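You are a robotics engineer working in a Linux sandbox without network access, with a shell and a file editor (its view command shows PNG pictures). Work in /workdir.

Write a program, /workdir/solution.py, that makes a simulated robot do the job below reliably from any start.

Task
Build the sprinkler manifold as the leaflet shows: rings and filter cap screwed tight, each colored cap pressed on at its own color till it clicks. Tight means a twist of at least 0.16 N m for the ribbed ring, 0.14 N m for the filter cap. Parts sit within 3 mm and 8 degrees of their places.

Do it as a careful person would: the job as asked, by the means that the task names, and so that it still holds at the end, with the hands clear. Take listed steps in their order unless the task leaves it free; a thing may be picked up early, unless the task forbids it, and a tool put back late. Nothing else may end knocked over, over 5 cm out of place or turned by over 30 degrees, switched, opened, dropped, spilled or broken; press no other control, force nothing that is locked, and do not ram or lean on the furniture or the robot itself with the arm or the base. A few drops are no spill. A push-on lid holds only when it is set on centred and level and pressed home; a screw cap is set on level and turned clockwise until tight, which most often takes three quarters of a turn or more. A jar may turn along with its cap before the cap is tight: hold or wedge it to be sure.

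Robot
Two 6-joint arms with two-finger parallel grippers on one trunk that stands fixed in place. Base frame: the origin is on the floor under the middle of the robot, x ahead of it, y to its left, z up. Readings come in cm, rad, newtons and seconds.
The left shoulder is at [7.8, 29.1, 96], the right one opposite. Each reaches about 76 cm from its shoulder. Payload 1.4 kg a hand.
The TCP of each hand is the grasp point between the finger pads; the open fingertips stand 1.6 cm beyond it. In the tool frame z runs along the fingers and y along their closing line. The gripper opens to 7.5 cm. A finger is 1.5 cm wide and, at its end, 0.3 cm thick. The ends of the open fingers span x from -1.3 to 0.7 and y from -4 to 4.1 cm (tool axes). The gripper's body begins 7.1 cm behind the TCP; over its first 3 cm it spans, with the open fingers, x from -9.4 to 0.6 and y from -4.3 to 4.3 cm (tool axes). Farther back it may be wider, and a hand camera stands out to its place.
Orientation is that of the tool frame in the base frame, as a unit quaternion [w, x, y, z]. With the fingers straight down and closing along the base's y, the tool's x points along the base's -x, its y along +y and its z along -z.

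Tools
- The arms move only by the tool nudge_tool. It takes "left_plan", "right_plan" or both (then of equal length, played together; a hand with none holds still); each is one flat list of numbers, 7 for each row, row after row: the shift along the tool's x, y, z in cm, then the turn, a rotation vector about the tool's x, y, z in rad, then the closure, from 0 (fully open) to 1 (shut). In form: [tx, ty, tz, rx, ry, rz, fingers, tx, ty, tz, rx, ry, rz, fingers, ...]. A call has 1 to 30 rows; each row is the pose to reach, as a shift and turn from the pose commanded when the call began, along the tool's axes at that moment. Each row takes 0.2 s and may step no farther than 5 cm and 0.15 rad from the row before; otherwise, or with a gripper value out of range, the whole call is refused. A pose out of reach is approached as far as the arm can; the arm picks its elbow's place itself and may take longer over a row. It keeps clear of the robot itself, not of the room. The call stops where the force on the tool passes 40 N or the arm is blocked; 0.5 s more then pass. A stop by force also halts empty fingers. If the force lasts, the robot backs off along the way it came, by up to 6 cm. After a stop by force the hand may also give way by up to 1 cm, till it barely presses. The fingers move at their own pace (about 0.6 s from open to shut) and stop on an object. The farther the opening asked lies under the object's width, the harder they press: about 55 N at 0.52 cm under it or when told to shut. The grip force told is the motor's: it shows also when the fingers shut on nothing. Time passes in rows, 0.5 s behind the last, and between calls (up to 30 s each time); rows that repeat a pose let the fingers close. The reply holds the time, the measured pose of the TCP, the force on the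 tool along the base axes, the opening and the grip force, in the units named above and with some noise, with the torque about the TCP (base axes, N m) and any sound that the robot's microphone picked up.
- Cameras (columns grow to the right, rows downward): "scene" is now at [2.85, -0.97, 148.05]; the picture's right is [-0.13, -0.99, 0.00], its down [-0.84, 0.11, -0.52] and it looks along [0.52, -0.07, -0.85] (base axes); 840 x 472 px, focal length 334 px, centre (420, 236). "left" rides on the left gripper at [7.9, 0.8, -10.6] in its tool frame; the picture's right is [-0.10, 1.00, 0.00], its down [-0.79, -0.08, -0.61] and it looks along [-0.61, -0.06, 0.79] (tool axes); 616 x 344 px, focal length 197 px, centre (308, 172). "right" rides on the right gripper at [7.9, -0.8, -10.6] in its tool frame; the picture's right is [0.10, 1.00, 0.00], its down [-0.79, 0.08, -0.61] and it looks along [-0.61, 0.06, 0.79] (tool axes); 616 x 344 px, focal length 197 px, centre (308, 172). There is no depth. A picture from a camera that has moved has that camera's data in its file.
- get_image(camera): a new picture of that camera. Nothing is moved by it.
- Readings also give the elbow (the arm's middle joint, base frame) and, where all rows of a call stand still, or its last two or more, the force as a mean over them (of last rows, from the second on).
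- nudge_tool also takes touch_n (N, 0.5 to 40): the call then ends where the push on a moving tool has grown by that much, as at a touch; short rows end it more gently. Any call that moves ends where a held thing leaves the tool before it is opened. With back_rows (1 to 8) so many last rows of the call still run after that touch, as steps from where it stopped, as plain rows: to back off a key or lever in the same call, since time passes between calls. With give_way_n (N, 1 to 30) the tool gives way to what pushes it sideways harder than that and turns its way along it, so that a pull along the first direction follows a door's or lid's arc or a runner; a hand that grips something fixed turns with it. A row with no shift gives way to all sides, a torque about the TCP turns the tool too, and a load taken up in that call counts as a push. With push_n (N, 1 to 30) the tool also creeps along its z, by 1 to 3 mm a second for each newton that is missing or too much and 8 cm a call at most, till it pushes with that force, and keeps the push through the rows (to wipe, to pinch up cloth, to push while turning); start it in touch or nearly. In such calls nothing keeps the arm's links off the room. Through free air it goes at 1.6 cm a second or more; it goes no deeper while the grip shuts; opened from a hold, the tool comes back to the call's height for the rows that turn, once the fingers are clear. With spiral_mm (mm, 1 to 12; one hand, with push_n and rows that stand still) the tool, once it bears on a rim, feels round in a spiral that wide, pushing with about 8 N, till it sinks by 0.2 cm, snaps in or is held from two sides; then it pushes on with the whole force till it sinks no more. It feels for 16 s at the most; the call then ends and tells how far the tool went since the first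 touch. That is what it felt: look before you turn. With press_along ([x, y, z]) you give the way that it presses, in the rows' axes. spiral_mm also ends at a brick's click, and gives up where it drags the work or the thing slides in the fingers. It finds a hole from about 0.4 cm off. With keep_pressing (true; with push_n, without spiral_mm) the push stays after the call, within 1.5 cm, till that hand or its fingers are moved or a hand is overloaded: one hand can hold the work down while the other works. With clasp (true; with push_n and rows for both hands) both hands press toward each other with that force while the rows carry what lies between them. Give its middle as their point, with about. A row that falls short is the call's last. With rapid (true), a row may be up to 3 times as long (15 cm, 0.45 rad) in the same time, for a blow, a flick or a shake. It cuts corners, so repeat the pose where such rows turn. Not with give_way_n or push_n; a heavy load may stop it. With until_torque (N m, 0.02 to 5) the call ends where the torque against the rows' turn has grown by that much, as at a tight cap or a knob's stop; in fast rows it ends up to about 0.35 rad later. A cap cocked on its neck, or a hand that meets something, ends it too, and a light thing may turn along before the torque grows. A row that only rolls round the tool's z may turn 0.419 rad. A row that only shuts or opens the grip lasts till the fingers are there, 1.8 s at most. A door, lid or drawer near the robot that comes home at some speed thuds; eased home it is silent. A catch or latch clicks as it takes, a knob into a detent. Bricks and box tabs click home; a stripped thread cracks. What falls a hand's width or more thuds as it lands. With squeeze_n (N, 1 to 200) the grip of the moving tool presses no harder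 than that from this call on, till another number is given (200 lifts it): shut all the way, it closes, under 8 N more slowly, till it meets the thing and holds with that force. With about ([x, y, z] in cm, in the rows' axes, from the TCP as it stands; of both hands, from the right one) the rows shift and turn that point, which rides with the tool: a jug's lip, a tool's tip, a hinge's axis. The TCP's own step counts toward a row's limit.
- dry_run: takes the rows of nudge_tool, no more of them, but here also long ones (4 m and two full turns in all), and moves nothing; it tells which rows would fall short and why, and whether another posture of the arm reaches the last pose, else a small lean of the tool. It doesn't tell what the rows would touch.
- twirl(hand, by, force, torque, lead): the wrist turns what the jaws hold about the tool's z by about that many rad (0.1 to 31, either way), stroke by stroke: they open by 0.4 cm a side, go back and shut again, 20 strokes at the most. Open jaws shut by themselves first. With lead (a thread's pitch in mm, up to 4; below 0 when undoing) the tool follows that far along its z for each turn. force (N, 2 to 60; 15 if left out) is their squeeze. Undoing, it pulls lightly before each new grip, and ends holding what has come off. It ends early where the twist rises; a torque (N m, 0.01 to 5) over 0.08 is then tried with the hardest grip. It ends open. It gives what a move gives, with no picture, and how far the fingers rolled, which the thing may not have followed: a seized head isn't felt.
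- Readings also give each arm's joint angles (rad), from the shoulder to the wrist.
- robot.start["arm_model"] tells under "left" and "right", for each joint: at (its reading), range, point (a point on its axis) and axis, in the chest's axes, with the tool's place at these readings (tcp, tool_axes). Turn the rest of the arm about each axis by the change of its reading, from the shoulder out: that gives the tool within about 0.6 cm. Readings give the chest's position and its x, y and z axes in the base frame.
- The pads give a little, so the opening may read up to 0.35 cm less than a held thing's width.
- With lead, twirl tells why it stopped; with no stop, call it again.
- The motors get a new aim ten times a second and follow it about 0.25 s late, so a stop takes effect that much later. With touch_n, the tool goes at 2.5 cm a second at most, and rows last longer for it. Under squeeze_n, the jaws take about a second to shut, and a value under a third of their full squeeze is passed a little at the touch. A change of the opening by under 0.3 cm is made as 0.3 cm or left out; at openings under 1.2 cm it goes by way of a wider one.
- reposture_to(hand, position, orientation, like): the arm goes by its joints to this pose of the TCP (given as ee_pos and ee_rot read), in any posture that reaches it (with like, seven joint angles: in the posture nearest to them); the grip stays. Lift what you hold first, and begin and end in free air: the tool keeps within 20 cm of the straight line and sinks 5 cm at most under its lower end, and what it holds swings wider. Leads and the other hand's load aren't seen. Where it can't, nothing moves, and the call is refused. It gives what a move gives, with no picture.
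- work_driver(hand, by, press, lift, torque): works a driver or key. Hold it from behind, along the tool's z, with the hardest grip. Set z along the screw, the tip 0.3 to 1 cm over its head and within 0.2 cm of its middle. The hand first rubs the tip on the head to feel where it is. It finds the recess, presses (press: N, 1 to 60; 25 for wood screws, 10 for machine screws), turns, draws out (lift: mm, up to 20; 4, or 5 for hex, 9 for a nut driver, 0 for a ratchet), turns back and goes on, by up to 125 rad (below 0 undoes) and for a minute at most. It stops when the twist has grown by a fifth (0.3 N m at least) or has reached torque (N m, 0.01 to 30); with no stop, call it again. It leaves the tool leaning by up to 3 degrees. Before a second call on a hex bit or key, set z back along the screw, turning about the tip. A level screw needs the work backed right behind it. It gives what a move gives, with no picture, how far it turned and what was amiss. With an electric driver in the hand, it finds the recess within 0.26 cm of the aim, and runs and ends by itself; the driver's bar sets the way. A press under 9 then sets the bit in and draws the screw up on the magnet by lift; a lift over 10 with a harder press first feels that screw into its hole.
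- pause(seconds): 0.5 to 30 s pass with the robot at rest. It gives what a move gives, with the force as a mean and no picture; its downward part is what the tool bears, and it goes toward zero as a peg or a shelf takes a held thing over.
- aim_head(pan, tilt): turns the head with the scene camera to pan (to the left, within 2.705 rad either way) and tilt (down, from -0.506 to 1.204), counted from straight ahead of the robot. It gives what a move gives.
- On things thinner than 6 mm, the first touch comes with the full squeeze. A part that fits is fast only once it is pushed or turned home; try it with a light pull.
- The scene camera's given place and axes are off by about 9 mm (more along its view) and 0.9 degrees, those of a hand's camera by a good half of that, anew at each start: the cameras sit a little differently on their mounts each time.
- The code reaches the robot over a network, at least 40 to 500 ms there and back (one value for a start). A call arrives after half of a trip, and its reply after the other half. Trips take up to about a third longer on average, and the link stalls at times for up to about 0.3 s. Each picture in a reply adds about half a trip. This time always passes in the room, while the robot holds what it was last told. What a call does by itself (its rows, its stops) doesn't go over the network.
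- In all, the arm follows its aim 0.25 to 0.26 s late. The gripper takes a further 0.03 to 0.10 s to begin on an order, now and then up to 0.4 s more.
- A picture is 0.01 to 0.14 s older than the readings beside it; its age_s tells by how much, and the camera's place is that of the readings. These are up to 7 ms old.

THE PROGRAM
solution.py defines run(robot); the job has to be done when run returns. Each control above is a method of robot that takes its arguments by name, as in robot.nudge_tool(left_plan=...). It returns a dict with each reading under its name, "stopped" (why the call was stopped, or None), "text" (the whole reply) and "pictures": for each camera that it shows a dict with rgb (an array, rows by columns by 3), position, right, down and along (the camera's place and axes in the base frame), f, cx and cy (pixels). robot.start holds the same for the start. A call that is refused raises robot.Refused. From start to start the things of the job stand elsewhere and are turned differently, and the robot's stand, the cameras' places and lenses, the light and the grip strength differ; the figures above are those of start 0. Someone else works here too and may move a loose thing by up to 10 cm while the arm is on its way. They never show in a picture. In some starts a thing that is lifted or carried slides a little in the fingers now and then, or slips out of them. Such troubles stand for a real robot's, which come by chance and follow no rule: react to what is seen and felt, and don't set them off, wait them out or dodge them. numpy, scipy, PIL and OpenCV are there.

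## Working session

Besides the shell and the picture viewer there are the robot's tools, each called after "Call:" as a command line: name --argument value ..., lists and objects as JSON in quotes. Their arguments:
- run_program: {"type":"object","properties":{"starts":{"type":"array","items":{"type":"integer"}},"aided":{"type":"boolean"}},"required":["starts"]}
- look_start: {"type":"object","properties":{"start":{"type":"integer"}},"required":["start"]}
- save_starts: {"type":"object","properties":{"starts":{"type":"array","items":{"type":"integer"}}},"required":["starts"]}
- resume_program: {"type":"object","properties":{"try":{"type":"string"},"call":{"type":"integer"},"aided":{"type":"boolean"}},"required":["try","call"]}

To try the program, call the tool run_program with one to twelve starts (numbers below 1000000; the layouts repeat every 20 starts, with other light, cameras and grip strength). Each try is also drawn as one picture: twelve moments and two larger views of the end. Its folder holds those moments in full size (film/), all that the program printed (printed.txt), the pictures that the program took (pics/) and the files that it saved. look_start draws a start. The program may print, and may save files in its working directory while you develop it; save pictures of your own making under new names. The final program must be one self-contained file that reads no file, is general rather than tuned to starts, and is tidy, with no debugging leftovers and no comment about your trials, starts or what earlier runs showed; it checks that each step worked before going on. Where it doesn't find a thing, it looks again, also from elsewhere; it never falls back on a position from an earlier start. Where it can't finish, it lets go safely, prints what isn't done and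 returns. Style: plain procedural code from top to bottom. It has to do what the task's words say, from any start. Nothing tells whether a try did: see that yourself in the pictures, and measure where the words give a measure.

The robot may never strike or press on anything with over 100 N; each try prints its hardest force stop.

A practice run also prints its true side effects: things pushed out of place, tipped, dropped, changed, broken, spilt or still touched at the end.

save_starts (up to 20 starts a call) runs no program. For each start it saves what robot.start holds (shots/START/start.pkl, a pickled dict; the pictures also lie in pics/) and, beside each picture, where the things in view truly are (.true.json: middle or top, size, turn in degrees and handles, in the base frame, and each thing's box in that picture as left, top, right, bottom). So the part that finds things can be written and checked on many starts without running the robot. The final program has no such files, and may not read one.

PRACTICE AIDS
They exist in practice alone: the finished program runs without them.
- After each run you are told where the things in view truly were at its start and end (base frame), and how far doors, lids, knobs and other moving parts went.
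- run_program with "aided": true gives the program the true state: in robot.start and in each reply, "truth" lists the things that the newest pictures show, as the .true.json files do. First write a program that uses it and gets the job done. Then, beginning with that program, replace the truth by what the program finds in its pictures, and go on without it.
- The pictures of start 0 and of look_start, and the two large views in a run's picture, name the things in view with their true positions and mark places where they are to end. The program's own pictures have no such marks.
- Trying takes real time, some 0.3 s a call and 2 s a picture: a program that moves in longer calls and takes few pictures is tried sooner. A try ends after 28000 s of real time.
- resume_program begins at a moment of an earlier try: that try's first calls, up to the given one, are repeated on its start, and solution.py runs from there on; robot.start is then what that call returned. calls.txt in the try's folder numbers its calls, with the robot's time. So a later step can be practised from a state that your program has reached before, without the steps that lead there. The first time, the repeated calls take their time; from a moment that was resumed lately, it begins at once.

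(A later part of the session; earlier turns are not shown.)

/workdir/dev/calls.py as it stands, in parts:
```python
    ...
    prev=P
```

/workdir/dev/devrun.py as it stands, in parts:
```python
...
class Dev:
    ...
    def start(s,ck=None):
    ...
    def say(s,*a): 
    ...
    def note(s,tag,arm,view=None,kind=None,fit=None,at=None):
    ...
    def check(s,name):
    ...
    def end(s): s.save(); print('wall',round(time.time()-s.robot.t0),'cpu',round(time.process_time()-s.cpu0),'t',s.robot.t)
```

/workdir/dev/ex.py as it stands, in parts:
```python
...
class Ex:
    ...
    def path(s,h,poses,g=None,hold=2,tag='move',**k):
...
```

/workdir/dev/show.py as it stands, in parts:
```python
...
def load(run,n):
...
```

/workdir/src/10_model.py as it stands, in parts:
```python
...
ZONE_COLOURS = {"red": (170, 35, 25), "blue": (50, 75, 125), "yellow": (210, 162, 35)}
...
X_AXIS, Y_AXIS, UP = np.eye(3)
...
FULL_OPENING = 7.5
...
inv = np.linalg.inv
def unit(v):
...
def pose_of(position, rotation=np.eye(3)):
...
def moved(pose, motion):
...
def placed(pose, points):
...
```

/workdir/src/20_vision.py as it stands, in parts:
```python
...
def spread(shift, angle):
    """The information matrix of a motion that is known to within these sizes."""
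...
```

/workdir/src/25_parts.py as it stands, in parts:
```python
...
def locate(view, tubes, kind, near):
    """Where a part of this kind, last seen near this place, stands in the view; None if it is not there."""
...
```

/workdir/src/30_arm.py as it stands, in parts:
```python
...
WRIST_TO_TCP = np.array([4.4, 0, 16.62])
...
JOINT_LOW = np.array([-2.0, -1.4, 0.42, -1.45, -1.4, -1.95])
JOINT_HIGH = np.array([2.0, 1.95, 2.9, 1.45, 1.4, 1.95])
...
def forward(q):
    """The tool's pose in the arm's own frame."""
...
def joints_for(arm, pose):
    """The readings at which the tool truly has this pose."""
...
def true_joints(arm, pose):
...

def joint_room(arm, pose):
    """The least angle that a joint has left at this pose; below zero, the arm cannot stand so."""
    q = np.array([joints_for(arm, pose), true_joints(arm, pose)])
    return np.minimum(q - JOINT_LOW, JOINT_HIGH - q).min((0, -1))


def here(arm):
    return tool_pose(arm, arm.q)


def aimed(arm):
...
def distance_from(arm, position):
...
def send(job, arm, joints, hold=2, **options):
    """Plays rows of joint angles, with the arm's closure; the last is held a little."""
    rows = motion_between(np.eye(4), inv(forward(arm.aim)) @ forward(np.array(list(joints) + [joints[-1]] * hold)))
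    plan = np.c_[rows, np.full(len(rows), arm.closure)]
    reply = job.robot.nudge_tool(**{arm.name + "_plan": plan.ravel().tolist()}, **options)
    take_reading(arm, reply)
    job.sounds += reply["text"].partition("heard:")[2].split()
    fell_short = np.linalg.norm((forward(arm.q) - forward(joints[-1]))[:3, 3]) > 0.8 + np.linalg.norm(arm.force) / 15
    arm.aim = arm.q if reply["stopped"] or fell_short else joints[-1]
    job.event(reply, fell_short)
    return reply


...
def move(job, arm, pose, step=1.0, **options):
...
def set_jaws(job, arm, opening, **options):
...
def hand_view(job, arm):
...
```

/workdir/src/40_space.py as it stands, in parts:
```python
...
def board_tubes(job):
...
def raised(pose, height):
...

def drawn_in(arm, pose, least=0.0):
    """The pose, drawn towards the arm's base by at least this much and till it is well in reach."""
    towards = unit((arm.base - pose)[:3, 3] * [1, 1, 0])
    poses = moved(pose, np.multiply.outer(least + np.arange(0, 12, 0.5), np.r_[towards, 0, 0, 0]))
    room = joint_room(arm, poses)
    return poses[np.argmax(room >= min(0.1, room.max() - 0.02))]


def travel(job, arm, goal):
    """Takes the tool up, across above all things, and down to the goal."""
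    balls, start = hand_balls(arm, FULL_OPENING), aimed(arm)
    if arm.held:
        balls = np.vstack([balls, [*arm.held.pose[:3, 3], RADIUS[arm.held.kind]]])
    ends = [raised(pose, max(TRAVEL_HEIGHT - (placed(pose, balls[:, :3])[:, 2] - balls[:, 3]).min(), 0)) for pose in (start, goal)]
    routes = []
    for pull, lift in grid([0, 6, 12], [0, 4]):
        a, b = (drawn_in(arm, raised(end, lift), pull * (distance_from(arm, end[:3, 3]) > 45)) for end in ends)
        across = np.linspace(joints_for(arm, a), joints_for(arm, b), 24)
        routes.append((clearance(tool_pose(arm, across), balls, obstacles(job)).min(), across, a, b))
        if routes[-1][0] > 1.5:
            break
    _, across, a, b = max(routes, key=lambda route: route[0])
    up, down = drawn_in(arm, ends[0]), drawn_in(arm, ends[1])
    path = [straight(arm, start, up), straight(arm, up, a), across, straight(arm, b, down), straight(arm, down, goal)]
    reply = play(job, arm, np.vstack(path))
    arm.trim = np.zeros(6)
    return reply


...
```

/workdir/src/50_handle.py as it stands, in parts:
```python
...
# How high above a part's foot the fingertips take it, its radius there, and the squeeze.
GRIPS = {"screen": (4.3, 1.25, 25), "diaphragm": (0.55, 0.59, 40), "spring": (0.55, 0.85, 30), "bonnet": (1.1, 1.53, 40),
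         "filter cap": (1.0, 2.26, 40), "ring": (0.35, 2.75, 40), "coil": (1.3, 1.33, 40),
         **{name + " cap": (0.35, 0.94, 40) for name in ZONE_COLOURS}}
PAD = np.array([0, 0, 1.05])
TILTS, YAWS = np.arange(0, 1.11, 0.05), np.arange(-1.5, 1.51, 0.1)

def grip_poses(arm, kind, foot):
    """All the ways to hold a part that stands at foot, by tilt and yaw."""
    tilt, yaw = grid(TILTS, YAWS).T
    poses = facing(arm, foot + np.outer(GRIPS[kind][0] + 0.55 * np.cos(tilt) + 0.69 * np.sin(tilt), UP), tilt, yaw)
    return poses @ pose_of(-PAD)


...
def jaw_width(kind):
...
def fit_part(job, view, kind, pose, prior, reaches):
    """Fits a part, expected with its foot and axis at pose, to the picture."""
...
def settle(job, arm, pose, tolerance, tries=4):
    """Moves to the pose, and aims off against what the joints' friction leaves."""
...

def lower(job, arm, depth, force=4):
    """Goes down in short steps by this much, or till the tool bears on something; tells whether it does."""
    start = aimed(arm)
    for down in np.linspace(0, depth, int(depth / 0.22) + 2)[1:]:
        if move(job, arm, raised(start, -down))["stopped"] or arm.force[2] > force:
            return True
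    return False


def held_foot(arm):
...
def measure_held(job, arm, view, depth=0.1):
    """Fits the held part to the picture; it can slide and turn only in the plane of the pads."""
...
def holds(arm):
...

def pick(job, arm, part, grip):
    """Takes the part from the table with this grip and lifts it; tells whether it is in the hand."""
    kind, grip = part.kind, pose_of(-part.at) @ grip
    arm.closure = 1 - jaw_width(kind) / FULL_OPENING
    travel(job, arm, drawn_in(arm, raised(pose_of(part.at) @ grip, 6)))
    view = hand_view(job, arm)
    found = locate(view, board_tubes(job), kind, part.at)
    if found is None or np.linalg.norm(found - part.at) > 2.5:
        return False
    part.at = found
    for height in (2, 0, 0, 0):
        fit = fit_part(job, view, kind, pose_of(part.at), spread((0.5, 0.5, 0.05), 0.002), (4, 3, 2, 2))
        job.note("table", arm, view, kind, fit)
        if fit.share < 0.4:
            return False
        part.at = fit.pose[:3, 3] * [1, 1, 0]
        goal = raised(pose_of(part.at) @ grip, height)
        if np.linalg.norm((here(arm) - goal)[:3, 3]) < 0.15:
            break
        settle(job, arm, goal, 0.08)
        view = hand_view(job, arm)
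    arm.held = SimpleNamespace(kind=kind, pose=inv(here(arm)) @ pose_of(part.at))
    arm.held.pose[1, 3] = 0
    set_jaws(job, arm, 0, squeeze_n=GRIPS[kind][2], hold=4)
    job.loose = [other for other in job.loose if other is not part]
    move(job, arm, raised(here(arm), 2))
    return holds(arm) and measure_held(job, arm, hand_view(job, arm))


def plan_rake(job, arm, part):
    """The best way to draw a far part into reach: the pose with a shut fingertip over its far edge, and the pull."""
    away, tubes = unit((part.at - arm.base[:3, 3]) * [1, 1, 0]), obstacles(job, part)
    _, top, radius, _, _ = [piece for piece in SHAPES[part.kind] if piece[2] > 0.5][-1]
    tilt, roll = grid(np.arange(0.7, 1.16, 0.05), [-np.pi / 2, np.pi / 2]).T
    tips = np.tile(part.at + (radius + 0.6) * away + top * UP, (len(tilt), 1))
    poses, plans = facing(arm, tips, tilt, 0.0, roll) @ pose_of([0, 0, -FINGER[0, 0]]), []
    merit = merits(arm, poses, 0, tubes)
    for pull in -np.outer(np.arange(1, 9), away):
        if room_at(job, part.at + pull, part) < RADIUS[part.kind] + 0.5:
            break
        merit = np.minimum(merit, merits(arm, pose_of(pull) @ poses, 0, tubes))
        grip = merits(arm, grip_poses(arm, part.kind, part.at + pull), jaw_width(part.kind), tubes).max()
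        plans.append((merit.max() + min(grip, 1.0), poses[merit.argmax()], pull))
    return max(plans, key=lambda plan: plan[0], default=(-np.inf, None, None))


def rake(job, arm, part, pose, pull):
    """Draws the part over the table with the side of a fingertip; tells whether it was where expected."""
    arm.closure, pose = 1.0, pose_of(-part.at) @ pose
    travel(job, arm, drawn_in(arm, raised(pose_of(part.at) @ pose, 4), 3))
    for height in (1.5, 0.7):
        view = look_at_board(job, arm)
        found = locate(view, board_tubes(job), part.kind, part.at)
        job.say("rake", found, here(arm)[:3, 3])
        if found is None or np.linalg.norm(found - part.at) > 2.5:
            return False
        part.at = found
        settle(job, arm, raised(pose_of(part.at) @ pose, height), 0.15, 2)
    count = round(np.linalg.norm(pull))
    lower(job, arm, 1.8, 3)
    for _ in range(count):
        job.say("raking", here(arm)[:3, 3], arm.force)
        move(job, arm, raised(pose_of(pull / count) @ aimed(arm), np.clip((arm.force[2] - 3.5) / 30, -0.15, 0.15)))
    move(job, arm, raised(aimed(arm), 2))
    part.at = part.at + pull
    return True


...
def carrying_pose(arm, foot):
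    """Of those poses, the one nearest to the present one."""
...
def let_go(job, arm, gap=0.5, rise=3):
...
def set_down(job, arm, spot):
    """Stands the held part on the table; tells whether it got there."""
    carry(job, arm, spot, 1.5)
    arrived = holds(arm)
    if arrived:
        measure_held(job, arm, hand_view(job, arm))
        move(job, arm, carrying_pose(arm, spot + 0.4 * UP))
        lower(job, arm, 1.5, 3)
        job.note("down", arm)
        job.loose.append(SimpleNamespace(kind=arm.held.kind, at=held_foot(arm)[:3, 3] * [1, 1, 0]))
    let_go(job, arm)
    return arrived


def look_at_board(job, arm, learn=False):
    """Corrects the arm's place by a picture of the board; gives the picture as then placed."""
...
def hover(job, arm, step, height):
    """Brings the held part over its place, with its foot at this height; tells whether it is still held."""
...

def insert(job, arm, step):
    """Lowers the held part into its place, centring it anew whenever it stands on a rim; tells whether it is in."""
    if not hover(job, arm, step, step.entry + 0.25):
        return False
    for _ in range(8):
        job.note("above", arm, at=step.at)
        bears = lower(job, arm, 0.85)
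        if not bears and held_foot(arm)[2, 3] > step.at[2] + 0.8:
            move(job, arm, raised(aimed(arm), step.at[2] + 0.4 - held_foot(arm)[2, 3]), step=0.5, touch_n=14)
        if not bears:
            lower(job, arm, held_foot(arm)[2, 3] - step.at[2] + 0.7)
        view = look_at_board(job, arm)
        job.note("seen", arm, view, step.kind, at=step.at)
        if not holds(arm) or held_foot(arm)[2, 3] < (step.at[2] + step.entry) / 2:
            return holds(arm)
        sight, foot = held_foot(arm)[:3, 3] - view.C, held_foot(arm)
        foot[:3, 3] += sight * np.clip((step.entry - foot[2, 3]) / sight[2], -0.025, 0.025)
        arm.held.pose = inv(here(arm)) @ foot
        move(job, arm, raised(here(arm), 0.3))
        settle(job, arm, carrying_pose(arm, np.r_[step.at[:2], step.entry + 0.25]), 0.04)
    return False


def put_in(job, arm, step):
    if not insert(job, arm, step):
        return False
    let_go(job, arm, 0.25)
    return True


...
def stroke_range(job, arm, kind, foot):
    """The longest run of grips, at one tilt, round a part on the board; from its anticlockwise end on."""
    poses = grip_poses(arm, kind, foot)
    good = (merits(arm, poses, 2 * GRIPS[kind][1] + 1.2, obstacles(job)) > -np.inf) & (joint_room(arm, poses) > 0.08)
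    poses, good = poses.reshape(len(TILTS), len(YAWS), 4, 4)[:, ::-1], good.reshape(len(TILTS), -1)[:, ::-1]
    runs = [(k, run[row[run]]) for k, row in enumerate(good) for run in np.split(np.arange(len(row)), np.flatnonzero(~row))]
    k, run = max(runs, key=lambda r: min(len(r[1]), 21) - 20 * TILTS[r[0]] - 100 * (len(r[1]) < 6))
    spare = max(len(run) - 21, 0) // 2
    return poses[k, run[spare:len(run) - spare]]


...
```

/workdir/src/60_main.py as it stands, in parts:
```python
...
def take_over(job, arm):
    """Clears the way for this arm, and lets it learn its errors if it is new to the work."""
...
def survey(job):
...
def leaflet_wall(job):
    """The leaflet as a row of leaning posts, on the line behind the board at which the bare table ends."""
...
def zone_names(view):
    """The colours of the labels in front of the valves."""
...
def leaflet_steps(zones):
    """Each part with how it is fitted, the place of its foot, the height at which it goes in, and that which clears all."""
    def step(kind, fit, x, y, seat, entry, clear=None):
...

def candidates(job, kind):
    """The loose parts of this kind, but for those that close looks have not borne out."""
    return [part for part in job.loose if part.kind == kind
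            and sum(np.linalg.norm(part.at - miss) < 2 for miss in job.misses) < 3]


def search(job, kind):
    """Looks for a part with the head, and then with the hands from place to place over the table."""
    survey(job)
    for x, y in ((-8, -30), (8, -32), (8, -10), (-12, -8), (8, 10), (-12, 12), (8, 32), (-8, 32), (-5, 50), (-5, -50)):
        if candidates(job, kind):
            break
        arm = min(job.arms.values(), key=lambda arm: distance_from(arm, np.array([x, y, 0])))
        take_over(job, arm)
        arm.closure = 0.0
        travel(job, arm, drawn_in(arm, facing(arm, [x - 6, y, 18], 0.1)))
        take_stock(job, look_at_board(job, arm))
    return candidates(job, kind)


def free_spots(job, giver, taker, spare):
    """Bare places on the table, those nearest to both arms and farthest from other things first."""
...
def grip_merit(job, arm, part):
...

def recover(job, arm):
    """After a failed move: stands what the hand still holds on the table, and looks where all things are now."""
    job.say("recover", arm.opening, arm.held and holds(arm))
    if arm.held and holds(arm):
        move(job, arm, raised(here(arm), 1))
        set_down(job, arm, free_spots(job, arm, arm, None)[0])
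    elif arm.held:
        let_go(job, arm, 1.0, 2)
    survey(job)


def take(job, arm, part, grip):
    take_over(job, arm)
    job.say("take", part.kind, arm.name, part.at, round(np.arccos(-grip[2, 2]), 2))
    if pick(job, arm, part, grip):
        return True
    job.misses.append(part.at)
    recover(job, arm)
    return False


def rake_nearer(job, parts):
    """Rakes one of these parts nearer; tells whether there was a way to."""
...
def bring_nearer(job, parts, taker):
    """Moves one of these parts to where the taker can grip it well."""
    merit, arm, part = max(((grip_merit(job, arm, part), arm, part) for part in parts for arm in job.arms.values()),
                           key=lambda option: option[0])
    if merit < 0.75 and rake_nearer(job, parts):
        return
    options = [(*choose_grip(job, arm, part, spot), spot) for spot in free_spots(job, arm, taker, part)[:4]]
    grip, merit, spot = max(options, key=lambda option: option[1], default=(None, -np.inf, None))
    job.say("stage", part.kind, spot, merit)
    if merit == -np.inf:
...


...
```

```bash
cd /workdir; cat runs/021_start*/notes.txt | grep '!!' | sed 's/^[0-9]* //; s/[0-9.]\+/N/g' | cut -c1-260 | sort | uniq -c | sort -rn | head -20; cd dev; python3 calls.py 021_start14 362 372 right 300 | cut -c1-420
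```

```text
     52 !! short None ''
      3 !! False stopped in row N (right hand): the torque grew by the amount asked; the commanded pose is now the measured one 'stopped in row N (right hand): the torque grew by the amount asked; the commanded pose is now the measured one'
      3 !! False None 'heard: snap'
      1 !! False stopped in row N (left hand): the torque grew by the amount asked; the commanded pose is now the measured one 'stopped in row N (left hand): the torque grew by the amount asked; the commanded pose is now the measured one'
362 image
363 7 cmd [160.9 -18.4   1. ] got [162.1 -17.4   2.3] rot [-0.3 -0.6  6.5] F [-2.7, 0.3, -0.5] M [0.04, -0.05, 0.03] 7.47  
364 image
365 9 cmd [ -1.4 234.8   7.5] got [ -2.9 234.1   7. ] rot [ 0.3 -0.1 31.3] F [-1.2, -0.4, -1.5] M [0.02, -0.05, -0.02] 7.47  
366 image
367 18 cmd [-320.  -356.2   61.3] got [-321.7 -357.2   63.6] rot [  6.5  11.5 -84.2] F [-1.4, 3.6, -3.0] M [-0.04, -0.02, 0.04] 7.47  
368 1 cmd [0. 0. 0.] got [ 0.2 -0.2  0. ] rot [-0.  -0.   0.2] F [0.8, 1.1, -1.1] M [-0.04, 0.03, -0.01] 7.47  
369 image
370 1 cmd [0. 0. 0.] got [ 0.  -0.1  0. ] rot [0. 0. 0.] F [0.5, 0.6, -0.3] M [-0.04, 0.0, -0.02] 7.47  
371 image
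372 image
```

```bash
cd /workdir/dev; grep '!!' ../runs/021_start14/notes.txt | head -5; python3 - <<'E'
import pickle,re,collections
C=collections.Counter()
for s in (0,2,3,6,9,14):
    log=pickle.load(open(f'../runs/021_start{s}/log.pkl','rb'))
    ns=[int(l.split()[0]) for l in open(f'../runs/021_start{s}/notes.txt') if '!! short' in l]
    for i,(n,k,r) in enumerate(log):
        if n=='nudge_tool':
            t=r['text']; m=[re.sub(r'[\d.]+','N',l)[:330] for l in t.splitlines() if 'short' in l or 'reach' in l]
            if m or i in ns: C[(i in ns,tuple(m))]+=1
for k,v in C.most_common(12): print(v,k)
print(log[-1][2]['text'] if log[-1][0]!='get_image' else log[-2][2]['text'])
E
```

```text
129 !! short None ''
381 !! short None ''
383 !! short None ''
384 !! short None ''
385 !! short None ''
49 (True, ("right hand out of reach, approached as far as the arm can: row N (row N: the arm would meet the robot's body; short by N cm and N rad)",))
3 (True, ())
t: 712.6
left_ee_pos: [16.07, 47.94, 99.9]
left_ee_rot: [0.001, -0.48, 0.877, 0.0]
left_ft_force: [-0.2, 0.3, -0.2]
left_mean force: [-0.47, 0.27, -0.08]
left_moment: [0.04, 0.01, 0.02]
left_opening: 3.44
left_finger_force: 0.1
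left_joint angles: [-1.049, -0.086, 0.0, 1.831, 1.395, 1.569, -0.049]
left_elbow: [5.92, 29.82, 122.33]
right_ee_pos: [12.01, -54.14, 99.87]
right_ee_rot: [-0.004, 0.605, 0.796, -0.002]
right_ft_force: [0.3, -2.5, 0.6]
right_mean force: [0.36, -2.73, 1.15]
right_moment: [0.0, 0.01, 0.03]
right_opening: 7.5
right_finger_force: 0.1
right_joint angles: [-1.318, 0.082, 0.0, 1.667, 1.396, 1.58, -0.017]
right_elbow: [7.0, -34.0, 122.3]
right joints allow a turn about the tool's z of: [2.094, -2.094]
chest position: [-0.02, 0.0, 96.01]
chest axes: [[1.0, 0.0, 0.0], [0.0, 1.0, 0.0], [0.0, 0.0, 1.0]]
head pan, tilt: [0.005, 1.098]
```

```bash
cd /workdir/dev; python3 calls.py 021_start14 380 392 right 20 | cut -c1-200;  python3 calls.py 021_start14 128 132 right 20 | cut -c1-200; python3 calls.py 021_start3 168 177 left 20 | cut -c1-200
```

```text
380 image
381 8 cmd [-43.2 115.3 -98.6] got [-41.7 110.9 -56.9] rot [-3.6  4.2 23.2] F [-1.1, -1.6, 0.2] M [0.0, -0.02, 0.0] 3.36  
382 image
383 11 cmd [ -1.6   4.8 -84.6] got [ -0.2   3.2 -55.9] rot [ 0.1 -0.1  0.3] F [0.4, -0.5, 1.9] M [0.01, 0.01, 0.0] 3.36  
384 6 cmd [ -2.    2.  -30.7] got [0. 0. 0.] rot [0. 0. 0.] F [0.1, -0.1, 0.9] M [0.01, 0.01, 0.02] 3.36  
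385 6 cmd [ -2.2   2.1 -30.7] got [ 0.1 -0.3 -0.8] rot [-0.1  0.1  0.4] F [0.4, -0.4, 0.8] M [-0.01, 0.01, -0.06] 3.36  
386 5 cmd [ -2.4   2.6 -29.9] got [0.  0.  0.1] rot [-0.1 -0.  -0. ] F [-0.6, -0.1, 1.1] M [0.01, 0.03, 0.01] 3.36  
387 image
388 7 cmd [ -1.4   2.1 -48.1] got [ 0.  -0.1 -0.1] rot [0. 0. 0.] F [0.3, -0.1, 0.7] M [-0.02, 0.02, -0.02] 3.36  
389 7 cmd [ -2.    2.6 -50. ] got [-0.1  0.   0. ] rot [0. 0. 0.] F [-0.1, 0.6, 0.4] M [-0.01, -0.01, 0.0] 3.36  
390 7 cmd [ -2.    2.7 -50. ] got [0. 0. 0.] rot [0. 0. 0.] F [-1.1, 0.0, 1.6] M [-0.03, 0.05, -0.02] 3.36  
391 7 cmd [ -2.    2.7 -50. ] got [ 0.  -0.1  0. ] rot [0. 0. 0.] F [-0.5, -1.3, 0.9] M [-0.04, 0.01, -0.05] 3.36  
392 image
128 image
129 14 cmd [-199.7  -77.7   -2. ] got [-164.3  -60.8   43.6] rot [  7.3 -17.8  -0.1] F [0.6, 0.7, 0.8] M [-0.02, 0.05, -0.02] 4.01  
130 image
131 9 cmd [193.9  74.9 -25.4] got [194.3  77.3 -22.5] rot [ 2.8 -6.4  6. ] F [-0.9, -0.6, -1.2] M [0.01, -0.04, -0.01] 1.99  
132 image
168 3 cmd [ 0. -0. -2.] got [ 0.3 -0.2 -1.6] rot [0. 0. 0.] F [2.6, -0.8, 0.4] M [0.06, 0.06, -0.02] 0.0  
169 3 cmd [ 0. -0. -2.] got [ 0.9 -0.3 -0.5] rot [-0.1 -0.4  0. ] F [4.1, -0.5, -0.1] M [0.03, 0.09, -0.01] 0.0  
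170 3 cmd [ 0. -0. -2.] got [ 2.4 -0.8 -0.7] rot [-0.3 -0.9 -0. ] F [5.3, -0.5, -0.5] M [0.04, 0.04, -0.02] 0.0  
171 3 cmd [ 0.1 -0.  -2. ] got [-0.3  0.  -0.9] rot [ 0.   0.1 -0. ] F [4.4, -0.1, 0.8] M [0.05, 0.02, -0.05] 0.0  
172 3 cmd [ 0.1 -0.  -2. ] got [ 2.8 -0.2 -0.5] rot [-0.4 -0.8  0.1] F [6.0, -0.6, -0.1] M [0.08, 0.0, -0.04] 0.0  
173 10 cmd [-9.4  3.1 -1.7] got [-3.9  0.8 13.1] rot [-1.5 -2.3  0.6] F [-8.9, 1.5, 6.1] M [0.0, -0.05, 0.06] 0.0  
174 5 cmd [-9.5  3.1  0.4] got [-15.    4.9 -12.1] rot [ 1.2  2.3 -0.3] F [4.0, -0.8, -1.1] M [-0.06, -0.09, 0.03] 0.0  
175 4 cmd [-9.5  3.1 -1.6] got [-8.8  2.8  0.3] rot [-0.2 -0.3  0. ] F [3.1, -1.0, 0.5] M [0.01, -0.04, -0.01] 0.0  
176 5 cmd [-0.4  0.2 20. ] got [-4.6  1.2 10.8] rot [ 0.8  1.9 -0.1] F [2.8, -0.6, -2.5] M [-0.03, -0.01, 0.03] 0.0  
177 16 cmd [-130.3  308.5  169.8] got [-129.5  310.   171.9] rot [25.5 18.7  4.1] F [-0.2, -0.8, -0.5] M [0.01, -0.08, 0.03] 0.0  
```

```bash
cd /workdir; python3 - <<'E'
def sub(p,a,b,n=1):
    s=open(p).read(); assert s.count(a)>=1,(p,a); open(p,'w').write(s.replace(a,b) if n==0 else s.replace(a,b,n))
def between(p,a,b,new):
    s=open(p).read(); i=s.index(a); j=s.index(b,i); open(p,'w').write(s[:i]+new+s[j:])
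open('dev/ed.py','w').write('''def sub(p,a,b,n=1):
    p='/workdir/src/'+p; s=open(p).read(); assert s.count(a)>=1,(p,a); open(p,'w').write(s.replace(a,b) if n==0 else s.replace(a,b,n))
def between(p,a,b,new):
    p='/workdir/src/'+p; s=open(p).read(); i=s.index(a); j=s.index(b,i+1) if b else len(s); open(p,'w').write(s[:i]+new+s[j:])
A,H,M,S,P,V,G='30_arm.py','50_handle.py','60_main.py','40_space.py','25_parts.py','20_vision.py','10_model.py'
''')
E
cd dev; python3 - <<'E'
from ed import *
between(A,'def joint_room','def here','''def body_room(arm, q):
    """How far the wrist and the camera are from the robot's own body."""
    wrist, camera = np.moveaxis(placed(arm.origin @ forward(q), np.array([-WRIST_TO_TCP * [1, 1, 1], arm.mount[:3, 3]])), -2, 0)
    return np.min([wrist[..., 0] - 24.2 + np.maximum(wrist[..., 2] - 103, 0) + 3 * np.maximum(np.abs(wrist[..., 1]) - 42, 0),
                   camera[..., 0] - 19 + 3 * np.maximum(camera[..., 2] - 85, 0) + 3 * np.maximum(np.abs(camera[..., 1]) - 45, 0),
                   np.linalg.norm((camera - arm.origin[:3, 3])[..., :2], axis=-1) - 10], axis=0)


def joint_room(arm, pose):
    """The least angle that a joint has left at this pose; below zero, the arm cannot stand so."""
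    q = np.array([joints_for(arm, pose), true_joints(arm, pose)])
    return np.minimum(np.minimum(q - JOINT_LOW, JOINT_HIGH - q).min((0, -1)), body_room(arm, q[0]) / 12)


''')
sub(A,'-WRIST_TO_TCP * [1, 1, 1]','-WRIST_TO_TCP')
sub(A,'''    fell_short = np.linalg.norm((forward(arm.q) - forward(joints[-1]))[:3, 3]) > 0.8 + np.linalg.norm(arm.force) / 15
''','''    fell_short = "out of reach" in reply["text"] and np.linalg.norm((forward(arm.q) - forward(joints[-1]))[:3, 3]) > 0.4
''')
between(S,'def drawn_in','def travel','''def drawn_in(arm, pose, least=0.0):
    """The pose, drawn towards the middle of the arm's range by at least this much and till it is well in reach."""
    towards = unit((arm.base - pose)[:3, 3] * [1, 1, 0]) * np.sign(distance_from(arm, pose[:3, 3]) - 42)
    poses = moved(pose, np.multiply.outer(least + np.arange(0, 12, 0.5), np.r_[towards, 0, 0, 0]))
    room = joint_room(arm, poses)
    return poses[np.argmax(room >= min(0.1, room.max() - 0.02))]


''')
sub(H,'TILTS, YAWS = np.arange(0, 1.11, 0.05)','TILTS, YAWS = np.arange(-0.2, 1.11, 0.05)')
sub(H,'0.69 * np.sin(tilt), UP)','0.69 * np.abs(np.sin(tilt)), UP)')
sub(H,'- 20 * TILTS[r[0]] -','- 20 * abs(TILTS[r[0]]) -')
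between(H,'GRIPS = {','PAD =','''GRIPS = {"screen": (4.3, 1.25, 30), "diaphragm": (0.55, 0.59, 55), "spring": (0.55, 0.85, 45), "bonnet": (1.1, 1.53, 55),
         "filter cap": (1.0, 2.26, 45), "ring": (0.35, 2.75, 45), "coil": (1.3, 1.33, 55),
         **{name + " cap": (0.35, 0.94, 50) for name in ZONE_COLOURS}}
''')
between(H,'def pick','def plan_rake','''def pick(job, arm, part, grip):
    """Takes the part from the table with this grip and lifts it; tells whether it is in the hand."""
    kind, grip = part.kind, pose_of(-part.at) @ grip
    arm.closure = 1 - jaw_width(kind) / FULL_OPENING
    travel(job, arm, drawn_in(arm, raised(pose_of(part.at) @ grip, 6)))
    view = look_at_board(job, arm)
    found = locate(view, board_tubes(job), kind, part.at)
    if found is None or np.linalg.norm(found - part.at) > 2.5:
        return False
    part.at = found
    for height in (2, 0, 0, 0, None):
        fit = fit_part(job, view, kind, pose_of(part.at), spread((0.5, 0.5, 0.02), 0.002), (4, 3, 2, 2))
        job.note("table", arm, view, kind, fit)
        if fit.share < 0.22:
            return False
        part.at = fit.pose[:3, 3] * [1, 1, 0]
        miss = np.linalg.norm((here(arm) - pose_of(part.at) @ grip)[:3, 3])
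        if miss < 0.17 or height is None:
            break
        settle(job, arm, raised(pose_of(part.at) @ grip, height), 0.08)
        view = look_at_board(job, arm)
    if miss > 0.45:
        return False
    arm.held = SimpleNamespace(kind=kind, pose=inv(here(arm)) @ pose_of(part.at))
    arm.held.pose[1, 3] = 0
    set_jaws(job, arm, 0, squeeze_n=GRIPS[kind][2], hold=4)
    if not holds(arm):
        let_go(job, arm, 0.8)
        return False
    job.loose = [other for other in job.loose if other is not part]
    move(job, arm, raised(here(arm), 2))
    measure_held(job, arm, hand_view(job, arm))
    return holds(arm)


''')
between(H,'    count = round(np.linalg.norm(pull))','    move(job, arm, raised(aimed(arm), 2))','''    start = aimed(arm)
    shares = np.r_[np.zeros(10), np.linspace(0, 1, 16)]
    reply = send(job, arm, joints_for(arm, pose_of(np.outer(shares, pull)) @ start), push_n=2, press_along=downward(arm))
    job.say("raked", here(arm)[:3, 3], start[:3, 3], arm.force, reply["text"].split("head pan")[-1][20:])
''')
sub(H,'def lower(job','''def downward(arm):
    return (-here(arm)[2, :3]).tolist()


def lower(job''')
between(H,'def insert','def put_in','''def insert(job, arm, step):
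    """Lowers the held part into its place, feeling round for the way when it bears early; tells whether it is in."""
    if not hover(job, arm, step, step.entry + 0.25):
        return False
    for width in (4, 6, 6):
        job.note("above", arm, at=step.at)
        if lower(job, arm, 0.85):
            send(job, arm, [arm.aim], push_n=6, spiral_mm=width, press_along=downward(arm))
        elif held_foot(arm)[2, 3] > step.at[2] + 0.8:
            move(job, arm, raised(aimed(arm), step.at[2] + 0.4 - held_foot(arm)[2, 3]), step=0.5, touch_n=14)
        if arm.force[2] < 4:
            lower(job, arm, max(held_foot(arm)[2, 3] - step.at[2], 0) + 0.7)
        view = look_at_board(job, arm)
        job.note("seen", arm, view, step.kind, at=step.at)
        if not holds(arm) or held_foot(arm)[2, 3] < min((step.at[2] + step.entry) / 2 + 0.1, step.at[2] + 0.8):
            return holds(arm)
        move(job, arm, raised(here(arm), max(step.entry - held_foot(arm)[2, 3], 0) + 0.6))
        if step.kind != "spring":
            measure_held(job, arm, look_at_board(job, arm))
        settle(job, arm, carrying_pose(arm, np.r_[step.at[:2], step.entry + 0.25]), 0.04)
    return False


''')
between(M,'def recover','def take(','''def recover(job, arm):
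    """After a failed move: stands what the hand still holds on the table, and looks where all things are now."""
    job.say("recover", arm.opening, arm.held and holds(arm))
    if arm.held and arm.opening > 0.5:
        move(job, arm, raised(here(arm), 1))
        set_down(job, arm, free_spots(job, arm, arm, None)[0])
    arm.held = None
    survey(job)


''')
sub(H,'    arrived = holds(arm)\n','    arrived = arm.opening > 0.5\n')
sub(M,'    if merit < 0.75 and rake_nearer(job, parts):','    if merit < 0.5 + 0.2 * misses_at(job, part) and distance_from(arm, part.at) > 62 and rake_nearer(job, parts):')
between(M,'def candidates','def search','''def misses_at(job, part):
    return sum(np.linalg.norm(part.at - miss) < 2 for miss in job.misses)


def candidates(job, kind):
    """The loose parts of this kind, but for those that close looks have not borne out."""
    return [part for part in job.loose if part.kind == kind and misses_at(job, part) < 4]


''')
E
cd ..; cat > exp/rk.py <<'E'
import sys; sys.path.insert(0,'/workdir/dev')
from devrun import Dev
def tr(job,kind,at):
    T=job.robot.truth; T=T['things'] if isinstance(T,dict) else T
    c=[(placed(job.room,np.array(t['centre'])),t) for t in T if kind in t['name']]
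    if not c: return None
    p,t=min(c,key=lambda x:np.linalg.norm(x[0][:2]-at[:2])); return t['centre'],t['tilt']
def run(robot):
    dev=Dev(robot,globals()); job=dev.start(None)
    try:
        job.steps = leaflet_steps(zone_names(survey(job)))
        job.walls = leaflet_wall(job); dev.say('wall',np.round(job.walls[0][:2]),np.round(job.walls[-1][:2]))
        part=max(job.loose,key=lambda p:min(distance_from(a,p.at) for a in job.arms.values()))
        arm=min(job.arms.values(),key=lambda a:distance_from(a,part.at)); take_over(job,arm); dev.check('l')
        for k in range(2):
            merit,pose,pull=plan_rake(job,arm,part); dev.say('PLAN',part.kind,part.at,round(distance_from(arm,part.at),1),round(merit,2),pull,pose is not None and np.arccos(-pose[2,2]).round(2),tr(job,part.kind,part.at))
            if merit==-np.inf: break
            ok=rake(job,arm,part,pose,pull); look_at_board(job,arm); dev.say('RES',ok,tr(job,part.kind,part.at))
            survey(job); part=min(candidates(job,part.kind),key=lambda p:np.linalg.norm(p.at-part.at))
            if grip_merit(job,arm,part)>.9: break
    finally: dev.end()
E
python3 build.py exp/rk.py
```

```text
(no output)
```

Call:
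run_program --starts '[0,2,3,12,17]' --aided true

```text
start 0: the program ran to its end; ended at 32 s after 15 calls; force stops 0; side effects: none; picture: runs/025_start0/film.png
truly, at the start (base frame, cm): valve diaphragm middle [48.3, 21.3, 74.8], turned 151.0 degrees; valve spring middle [35.2, 12.6, 74.8], turned 22.0 degrees; valve bonnet middle [35.8, -0.4, 75.3], turned 65.0 degrees; solenoid coil middle [34.4, -10.7, 75.5], turned 156.0 degrees; valve diaphragm middle [49.3, 14.0, 74.8], turned -108.0 degrees; valve spring middle [66.4, -21.6, 74.8], turned 136.0 degrees; valve bonnet middle [77.0, 25.1, 75.3], turned -143.0 degrees; solenoid coil middle [40.4, -51.7, 75.5], turned 127.0 degrees; valve diaphragm middle [58.6, 28.9, 74.8], turned -154.0 degrees; valve spring middle [38.8, -25.1, 74.8], turned -170.0 degrees; valve bonnet middle [77.0, 13.8, 75.3], turned 40.0 degrees; solenoid coil middle [57.9, -39.8, 75.5], turned -153.0 degrees; filter screen middle [64.8, 15.5, 76.8], turned 4.0 degrees; ribbed ring middle [42.7, -42.1, 74.7], turned 164.0 degrees; red zone cap middle [34.3, -25.2, 74.7], turned -141.0 degrees; ribbed ring middle [57.5, -51.6, 74.7], turned -29.0 degrees
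truly, at the end (base frame, cm): valve spring middle [35.2, 12.6, 74.8], turned 22.0 degrees; valve bonnet middle [35.8, -0.4, 75.3], turned 65.0 degrees; solenoid coil middle [34.4, -10.7, 75.5], turned 156.0 degrees; valve diaphragm middle [49.3, 14.0, 74.8], turned -108.0 degrees; valve spring middle [66.4, -21.6, 74.8], turned 136.0 degrees; valve bonnet middle [77.0, 25.1, 75.3], turned -143.0 degrees; solenoid coil middle [40.4, -51.7, 75.5], turned 127.0 degrees; valve spring middle [38.8, -25.1, 74.8], turned -170.0 degrees; valve bonnet middle [77.0, 13.8, 75.3], turned 40.0 degrees; solenoid coil middle [57.9, -39.8, 75.5], turned -153.0 degrees; ribbed ring middle [42.7, -42.1, 74.7], turned 164.0 degrees; red zone cap middle [34.3, -25.2, 74.7], turned -141.0 degrees; ribbed ring middle [57.5, -51.6, 74.7], turned -29.0 degrees; blue zone cap middle [40.4, -34.9, 74.7], turned -106.0 degrees; ribbed ring middle [67.0, -34.5, 74.7], turned 134.0 degrees; yellow zone cap middle [37.5, -16.0, 74.7], turned 18.0 degrees
wall 24 cpu 4 t 31.3

start 2: the program ran to its end; ended at 57 s after 26 calls; force stops 0; side effects: none; picture: runs/025_start2/film.png
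truly, at the start (base frame, cm): valve diaphragm middle [40.6, -3.2, 74.8], turned -132.0 degrees; valve spring middle [49.5, 14.4, 74.8], turned 177.0 degrees; valve bonnet middle [47.3, 41.6, 75.3], turned -176.0 degrees; solenoid coil middle [49.9, -45.6, 75.5], turned 178.0 degrees; valve diaphragm middle [69.1, 22.4, 74.8], turned -139.0 degrees; valve spring middle [48.3, 20.7, 74.8], turned -114.0 degrees; valve bonnet middle [56.6, 35.8, 75.3], turned -112.0 degrees; solenoid coil middle [58.2, -45.0, 75.5], turned -78.0 degrees; valve diaphragm middle [57.3, 15.6, 74.8], turned -119.0 degrees; valve spring middle [73.3, -24.6, 74.8], turned 145.0 degrees; valve bonnet middle [44.9, 30.2, 75.3], turned 15.0 degrees; solenoid coil middle [75.2, -47.1, 75.5], turned -22.0 degrees; filter screen middle [69.0, 15.1, 76.8], turned 3.0 degrees; ribbed ring middle [43.1, -37.9, 74.7], turned -109.0 degrees; red zone cap middle [43.9, -26.5, 74.7], turned -12.0 degrees; ribbed ring middle [57.3, -36.9, 74.7], turned -91.0 degrees
truly, at the end (base frame, cm): valve diaphragm middle [40.6, -3.2, 74.8], turned -132.0 degrees; valve spring middle [49.5, 14.4, 74.8], turned 177.0 degrees; valve bonnet middle [47.3, 41.6, 75.3], turned -176.0 degrees; solenoid coil middle [49.9, -45.6, 75.5], turned 178.0 degrees; valve diaphragm middle [69.1, 22.4, 74.8], turned -139.0 degrees; valve spring middle [48.3, 20.7, 74.8], turned -114.0 degrees; valve bonnet middle [56.6, 35.8, 75.3], turned -112.0 degrees; solenoid coil middle [58.2, -45.0, 75.5], turned -78.0 degrees; valve diaphragm middle [57.3, 15.6, 74.8], turned -119.0 degrees; valve spring middle [73.3, -24.6, 74.8], turned 145.0 degrees; valve bonnet middle [44.9, 30.2, 75.3], turned 15.0 degrees; solenoid coil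 middle [71.1, -46.0, 75.5], turned -23.0 degrees; filter screen middle [69.0, 15.1, 76.8], turned 3.0 degrees; ribbed ring middle [43.1, -37.9, 74.7], turned -109.0 degrees; red zone cap middle [43.9, -26.5, 74.7], turned -12.0 degrees; ribbed ring middle [57.3, -36.9, 74.7], turned -91.0 degrees
wall 42 cpu 5 t 56.3

start 3: the program ran to its end; ended at 55 s after 26 calls; force stops 0; side effects: none; picture: runs/025_start3/film.png
truly, at the start (base frame, cm): valve diaphragm middle [37.5, 5.1, 74.8], turned -114.0 degrees; valve spring middle [31.7, 5.0, 74.8], turned -53.0 degrees; valve bonnet middle [33.9, 13.7, 75.3], turned 163.0 degrees; solenoid coil middle [32.3, -45.8, 75.5], turned 41.0 degrees; valve diaphragm middle [32.4, -11.2, 74.8], turned 54.0 degrees; valve spring middle [30.8, -19.1, 74.8], turned -88.0 degrees; valve bonnet middle [55.4, 27.2, 75.3], turned 150.0 degrees; solenoid coil middle [39.9, -52.7, 75.5], turned -86.0 degrees; valve diaphragm middle [74.4, 8.9, 74.8], turned 23.0 degrees; valve spring middle [27.3, -34.2, 74.8], turned 167.0 degrees; valve bonnet middle [53.1, 15.7, 75.3], turned -16.0 degrees; solenoid coil middle [54.4, -48.8, 75.5], turned 50.0 degrees; filter screen middle [60.7, -5.1, 76.8], turned -86.0 degrees; ribbed ring middle [43.6, -43.4, 74.7], turned -26.0 degrees; red zone cap middle [33.7, -29.9, 74.7], turned 52.0 degrees; ribbed ring middle [59.2, -40.1, 74.7], turned 68.0 degrees
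truly, at the end (base frame, cm): valve diaphragm middle [37.5, 5.1, 74.8], turned -114.0 degrees; valve spring middle [31.7, 5.0, 74.8], turned -53.0 degrees; valve bonnet middle [33.9, 13.7, 75.3], turned 163.0 degrees; solenoid coil middle [32.3, -45.8, 75.5], turned 41.0 degrees; valve diaphragm middle [32.4, -11.2, 74.8], turned 54.0 degrees; valve spring middle [30.8, -19.1, 74.8], turned -88.0 degrees; valve bonnet middle [55.4, 27.2, 75.3], turned 150.0 degrees; solenoid coil middle [39.9, -52.7, 75.5], turned -86.0 degrees; valve diaphragm middle [69.3, 11.0, 74.8], turned 21.0 degrees; valve spring middle [27.3, -34.2, 74.8], turned 167.0 degrees; valve bonnet middle [53.1, 15.7, 75.3], turned -16.0 degrees; solenoid coil middle [54.4, -48.8, 75.5], turned 50.0 degrees; filter screen middle [60.7, -5.1, 76.8], turned -86.0 degrees; ribbed ring middle [43.6, -43.4, 74.7], turned -26.0 degrees; red zone cap middle [33.7, -29.9, 74.7], turned 52.0 degrees; ribbed ring middle [59.2, -40.1, 74.7], turned 68.0 degrees
wall 38 cpu 6 t 55.1

start 12: the program ran to its end; ended at 27 s after 15 calls; force stops 0; side effects: none; picture: runs/025_start12/film.png
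truly, at the start (base frame, cm): valve diaphragm middle [38.1, -5.3, 74.8], turned 44.0 degrees; valve spring middle [44.2, -5.2, 74.8], turned 76.0 degrees; valve bonnet middle [72.5, 1.2, 75.3], turned 27.0 degrees; solenoid coil middle [51.8, -60.3, 75.5], turned 169.0 degrees; valve diaphragm middle [48.5, 19.9, 74.8], turned -21.0 degrees; valve spring middle [32.0, -41.8, 74.8], turned -90.0 degrees; valve bonnet middle [35.7, -13.7, 75.3], turned 77.0 degrees; solenoid coil middle [38.1, -45.4, 75.5], turned -81.0 degrees; valve diaphragm middle [49.7, -3.9, 74.8], turned -74.0 degrees; valve bonnet middle [63.8, -1.4, 75.3], turned -22.0 degrees; solenoid coil middle [57.4, -71.7, 75.5], turned 43.0 degrees; filter screen middle [48.2, 10.3, 76.8], turned -2.0 degrees; ribbed ring middle [43.3, -58.7, 74.7], turned -114.0 degrees; red zone cap middle [38.5, -28.2, 74.7], turned 53.0 degrees; ribbed ring middle [59.3, -58.8, 74.7], turned -161.0 degrees; blue zone cap middle [38.1, -50.2, 74.7], turned 23.0 degrees
truly, at the end (base frame, cm): valve diaphragm middle [38.1, -5.3, 74.8], turned 44.0 degrees; valve spring middle [44.2, -5.2, 74.8], turned 76.0 degrees; valve bonnet middle [72.5, 1.2, 75.3], turned 27.0 degrees; solenoid coil middle [51.8, -60.3, 75.5], turned 169.0 degrees; valve diaphragm middle [48.5, 19.9, 74.8], turned -21.0 degrees; valve spring middle [32.0, -41.8, 74.8], turned -90.0 degrees; valve bonnet middle [35.7, -13.7, 75.3], turned 77.0 degrees; solenoid coil middle [38.1, -45.4, 75.5], turned -81.0 degrees; valve diaphragm middle [49.7, -3.9, 74.8], turned -74.0 degrees; valve spring middle [64.4, -44.2, 74.8], turned 77.0 degrees; valve bonnet middle [63.8, -1.4, 75.3], turned -22.0 degrees; solenoid coil middle [57.4, -71.7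, 75.5], turned 43.0 degrees; filter screen middle [48.2, 10.3, 76.8], turned -2.0 degrees; ribbed ring middle [43.3, -58.7, 74.7], turned -114.0 degrees; red zone cap middle [38.5, -28.2, 74.7], turned 53.0 degrees; ribbed ring middle [59.3, -58.8, 74.7], turned -161.0 degrees
wall 21 cpu 3 t 26.8

start 17: the program ran to its end; ended at 59 s after 25 calls; force stops 0; side effects: none; picture: runs/025_start17/film.png
truly, at the start (base frame, cm): valve diaphragm middle [34.6, 3.9, 74.8], turned 5.0 degrees; valve spring middle [68.9, 5.3, 74.8], turned 162.0 degrees; valve bonnet middle [77.3, 13.0, 75.3], turned -130.0 degrees; solenoid coil middle [67.9, -34.8, 75.5], turned -44.0 degrees; valve diaphragm middle [37.0, -9.2, 74.8], turned -47.0 degrees; valve spring middle [61.3, 9.4, 74.8], turned 102.0 degrees; valve bonnet middle [37.5, 31.1, 75.3], turned 37.0 degrees; solenoid coil middle [76.0, -43.3, 75.5], turned 150.0 degrees; valve diaphragm middle [37.5, 14.2, 74.8], turned -151.0 degrees; valve spring middle [45.8, -49.0, 74.8], turned -71.0 degrees; valve bonnet middle [44.9, 14.5, 75.3], turned 49.0 degrees; solenoid coil middle [66.9, -40.8, 75.5], turned -93.0 degrees; filter screen middle [49.1, 23.5, 76.8], turned 21.0 degrees; ribbed ring middle [46.8, -38.3, 74.7], turned -74.0 degrees; red zone cap middle [37.9, -21.0, 74.7], turned -145.0 degrees; ribbed ring middle [50.9, -54.6, 74.7], turned -179.0 degrees
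truly, at the end (base frame, cm): valve diaphragm middle [34.6, 3.9, 74.8], turned 5.0 degrees; valve spring middle [68.9, 5.3, 74.8], turned 162.0 degrees; valve bonnet middle [74.3, 13.4, 75.3], turned -130.0 degrees; solenoid coil middle [67.9, -34.8, 75.5], turned -44.0 degrees; valve diaphragm middle [37.0, -9.2, 74.8], turned -47.0 degrees; valve spring middle [61.3, 9.4, 74.8], turned 102.0 degrees; valve bonnet middle [37.5, 31.1, 75.3], turned 37.0 degrees; solenoid coil middle [76.0, -43.3, 75.5], turned 150.0 degrees; valve diaphragm middle [37.5, 14.2, 74.8], turned -151.0 degrees; valve spring middle [45.8, -49.0, 74.8], turned -71.0 degrees; valve bonnet middle [44.9, 14.5, 75.3], turned 49.0 degrees; solenoid coil middle [66.9, -40.8, 75.5], turned -93.0 degrees; filter screen middle [49.1, 23.5, 76.8], turned 21.0 degrees; ribbed ring middle [46.8, -38.3, 74.7], turned -74.0 degrees; red zone cap middle [37.9, -21.0, 74.7], turned -145.0 degrees; ribbed ring middle [50.9, -54.6, 74.7], turned -179.0 degrees
wall 44 cpu 7 t 58.2
```

```bash
cd /workdir; for d in runs/025_*; do echo "## $d"; grep -v "stock\|learned\|check" $d/notes.txt | cut -c1-250; done
```

```text
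## runs/025_start0
3 wall [ 22. -25.] [26. 17.]
15 PLAN bonnet [24.81 28.31  0.  ] 73.7 -inf [-0.98  0.21  0.  ] 0.7 ([77.0, 13.8, 75.3], 0)
## runs/025_start12
3 wall [ 17. -21.] [30. 21.]
15 PLAN ring [ 22.34 -30.07   0.  ] 75.4 -inf [-0.92  0.38  0.  ] 0.7 ([59.3, -58.8, 74.7], 0)
## runs/025_start17
3 wall [ 26. -20.] [24. 22.]
15 PLAN bonnet [25.1  27.34  0.  ] 74.2 1.68 [-3.91  0.85  0.  ] 1.15 ([77.3, 13.0, 75.3], 0)
17 rake [24.34 27.08  0.  ] [22.56 28.16  6.84]
19 rake [24.44 26.89  0.  ] [25.02 27.    4.73]
21 raked [22.77 27.18  2.34] [24.9  26.79  3.76] [-1.9   0.85  8.71] 18]
23 RES True ([74.8, 13.4, 75.3], 0)
## runs/025_start2
3 wall [ 25. -21.] [21. 21.]
15 PLAN coil [ 18.   -37.96   0.  ] 71.9 1.81 [-4.87  1.12  0.  ] 1.15 ([75.2, -47.1, 75.5], 0)
17 rake [ 17.86 -37.54   0.  ] [ 15.45 -37.11   7.53]
19 rake [ 17.86 -37.54   0.  ] [ 18.16 -37.54   5.26]
21 raked [ 14.82 -36.61   3.53] [ 18.23 -37.63   4.29] [ 0.58 -1.21  8.7 ] 77]
23 RES True ([71.5, -46.1, 75.5], 0)
## runs/025_start3
3 wall [ 21. -25.] [23. 17.]
15 PLAN diaphragm [26.96 28.17  0.  ] 70.8 1.69 [-5.72  1.81  0.  ] 1.15 ([74.4, 8.9, 74.8], 0)
17 rake [26.55 28.77  0.  ] [23.7  29.28  6.19]
19 rake [26.74 28.89  0.  ] [26.39 28.89  3.78]
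21 raked [21.92 30.6   1.73] [26.48 28.97  2.87] [ 6.13 -2.21  4.84] 89]
23 RES True ([69.4, 10.9, 74.8], 0)
```

```bash
cd /workdir/dev; python3 calls.py 025_start17 19 25 left 100 | cut -c1-250;python3 calls.py 025_start3 19 25 left 100 | cut -c1-250; ls ../runs/025_start12/pics | head -5; grep stock ../runs/025_start12/notes.txt
```

```text
19 image
20 3 cmd [ 1.1 -2.  -8. ] got [ 0.6 -1.4 -8.5] rot [ 0.1  0.1 -0. ] F [-5.3, 2.9, 2.1] M [-0.04, -0.01, -0.03] 0.0  
21 28 cmd [-38.2   8.   -0.8] got [-22.6   3.2 -14.9] rot [-3.1 -8.5  0.6] F [-2.9, 0.7, 8.7] M [0.08, -0.01, 0.04] 0.0 {'push_n': 2, 'press_along': [0.00497417155805828, 0.9149868445834577, 0.4034530107168838]} 
22 5 cmd [-3.2  1.2 19.8] got [-4.   0.2  2.9] rot [ 0.5  2.8 -0.1] F [2.3, -0.5, 2.9] M [-0.03, -0.1, 0.0] 0.0  
23 image
24 28 cmd [-593.3  349.   115.3] got [-585.7  349.6  161.2] rot [ 30.5  68.1 -19.9] F [-0.1, 0.7, 0.2] M [0.0, -0.03, 0.02] 0.0  
25 image
19 image
20 3 cmd [ 2.  1. -8.] got [ 1.1  0.9 -8. ] rot [0.1 0.1 0.1] F [-3.5, 1.2, 1.8] M [-0.03, 0.0, 0.04] 0.0  
21 28 cmd [-57.1  18.3  -0.7] got [-42.8  15.1 -13. ] rot [-2.9 -7.8  0.3] F [5.7, -2.1, 5.3] M [-0.27, 0.36, 0.2] 0.0 {'push_n': 2, 'press_along': [0.002212514570304444, -0.9123426064501914, 0.40942163259279213]} 
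22 5 cmd [-2.9  1.2 19.8] got [-6.9  2.7  2.5] rot [ 2.1  3.1 -0.4] F [2.5, -0.8, 1.9] M [-0.07, -0.02, 0.01] 0.0  
23 image
24 18 cmd [-193.1  368.2  124.5] got [-193.8  367.3  123.9] rot [-33.5  33.9  61.7] F [1.7, 0.5, -0.5] M [-0.01, 0.02, 0.01] 0.0  
25 17 cmd [-353.6    0.8   76.7] got [-352.3    1.9   78.3] rot [-33.3  16.2  86.3] F [0.7, 1.2, 0.8] M [0.0, -0.02, 0.02] 0.0  
000_left.json
000_left.png
000_right.json
000_right.png
000_scene.json
3 stock [('blue cap', -14, -21), ('red cap', -14, 1), ('filter cap', 2, 33), ('yellow cap', -19, 0), ('screen', -4, 40), ('diaphragm', -3, 25), ('diaphragm', -14, 24), ('ring', 22, -30), ('bonnet', 20, 31), ('diaphragm', -4, 49), ('ring', 7, -29), ('ring', -9, -29), ('coil', -14, -16), ('bonnet', -17, 16), ('coil', -1, -31), ('coil', 5, -43), ('bonnet', 11, 28), ('spring', -20, -13), ('spring', -8, 24), ('spring', 12, -15)]
```

```bash
cd /workdir; f=$(ls runs/025_start12/pics/*scene.png | tail -1); python3 -c "
import cv2,sys
im=cv2.imread('$f')[20:340,150:800]; cv2.imwrite('pics/m1.png',cv2.resize(im,None,fx=1.6,fy=1.6,interpolation=cv2.INTER_CUBIC))"
```

```text
(no output)
```

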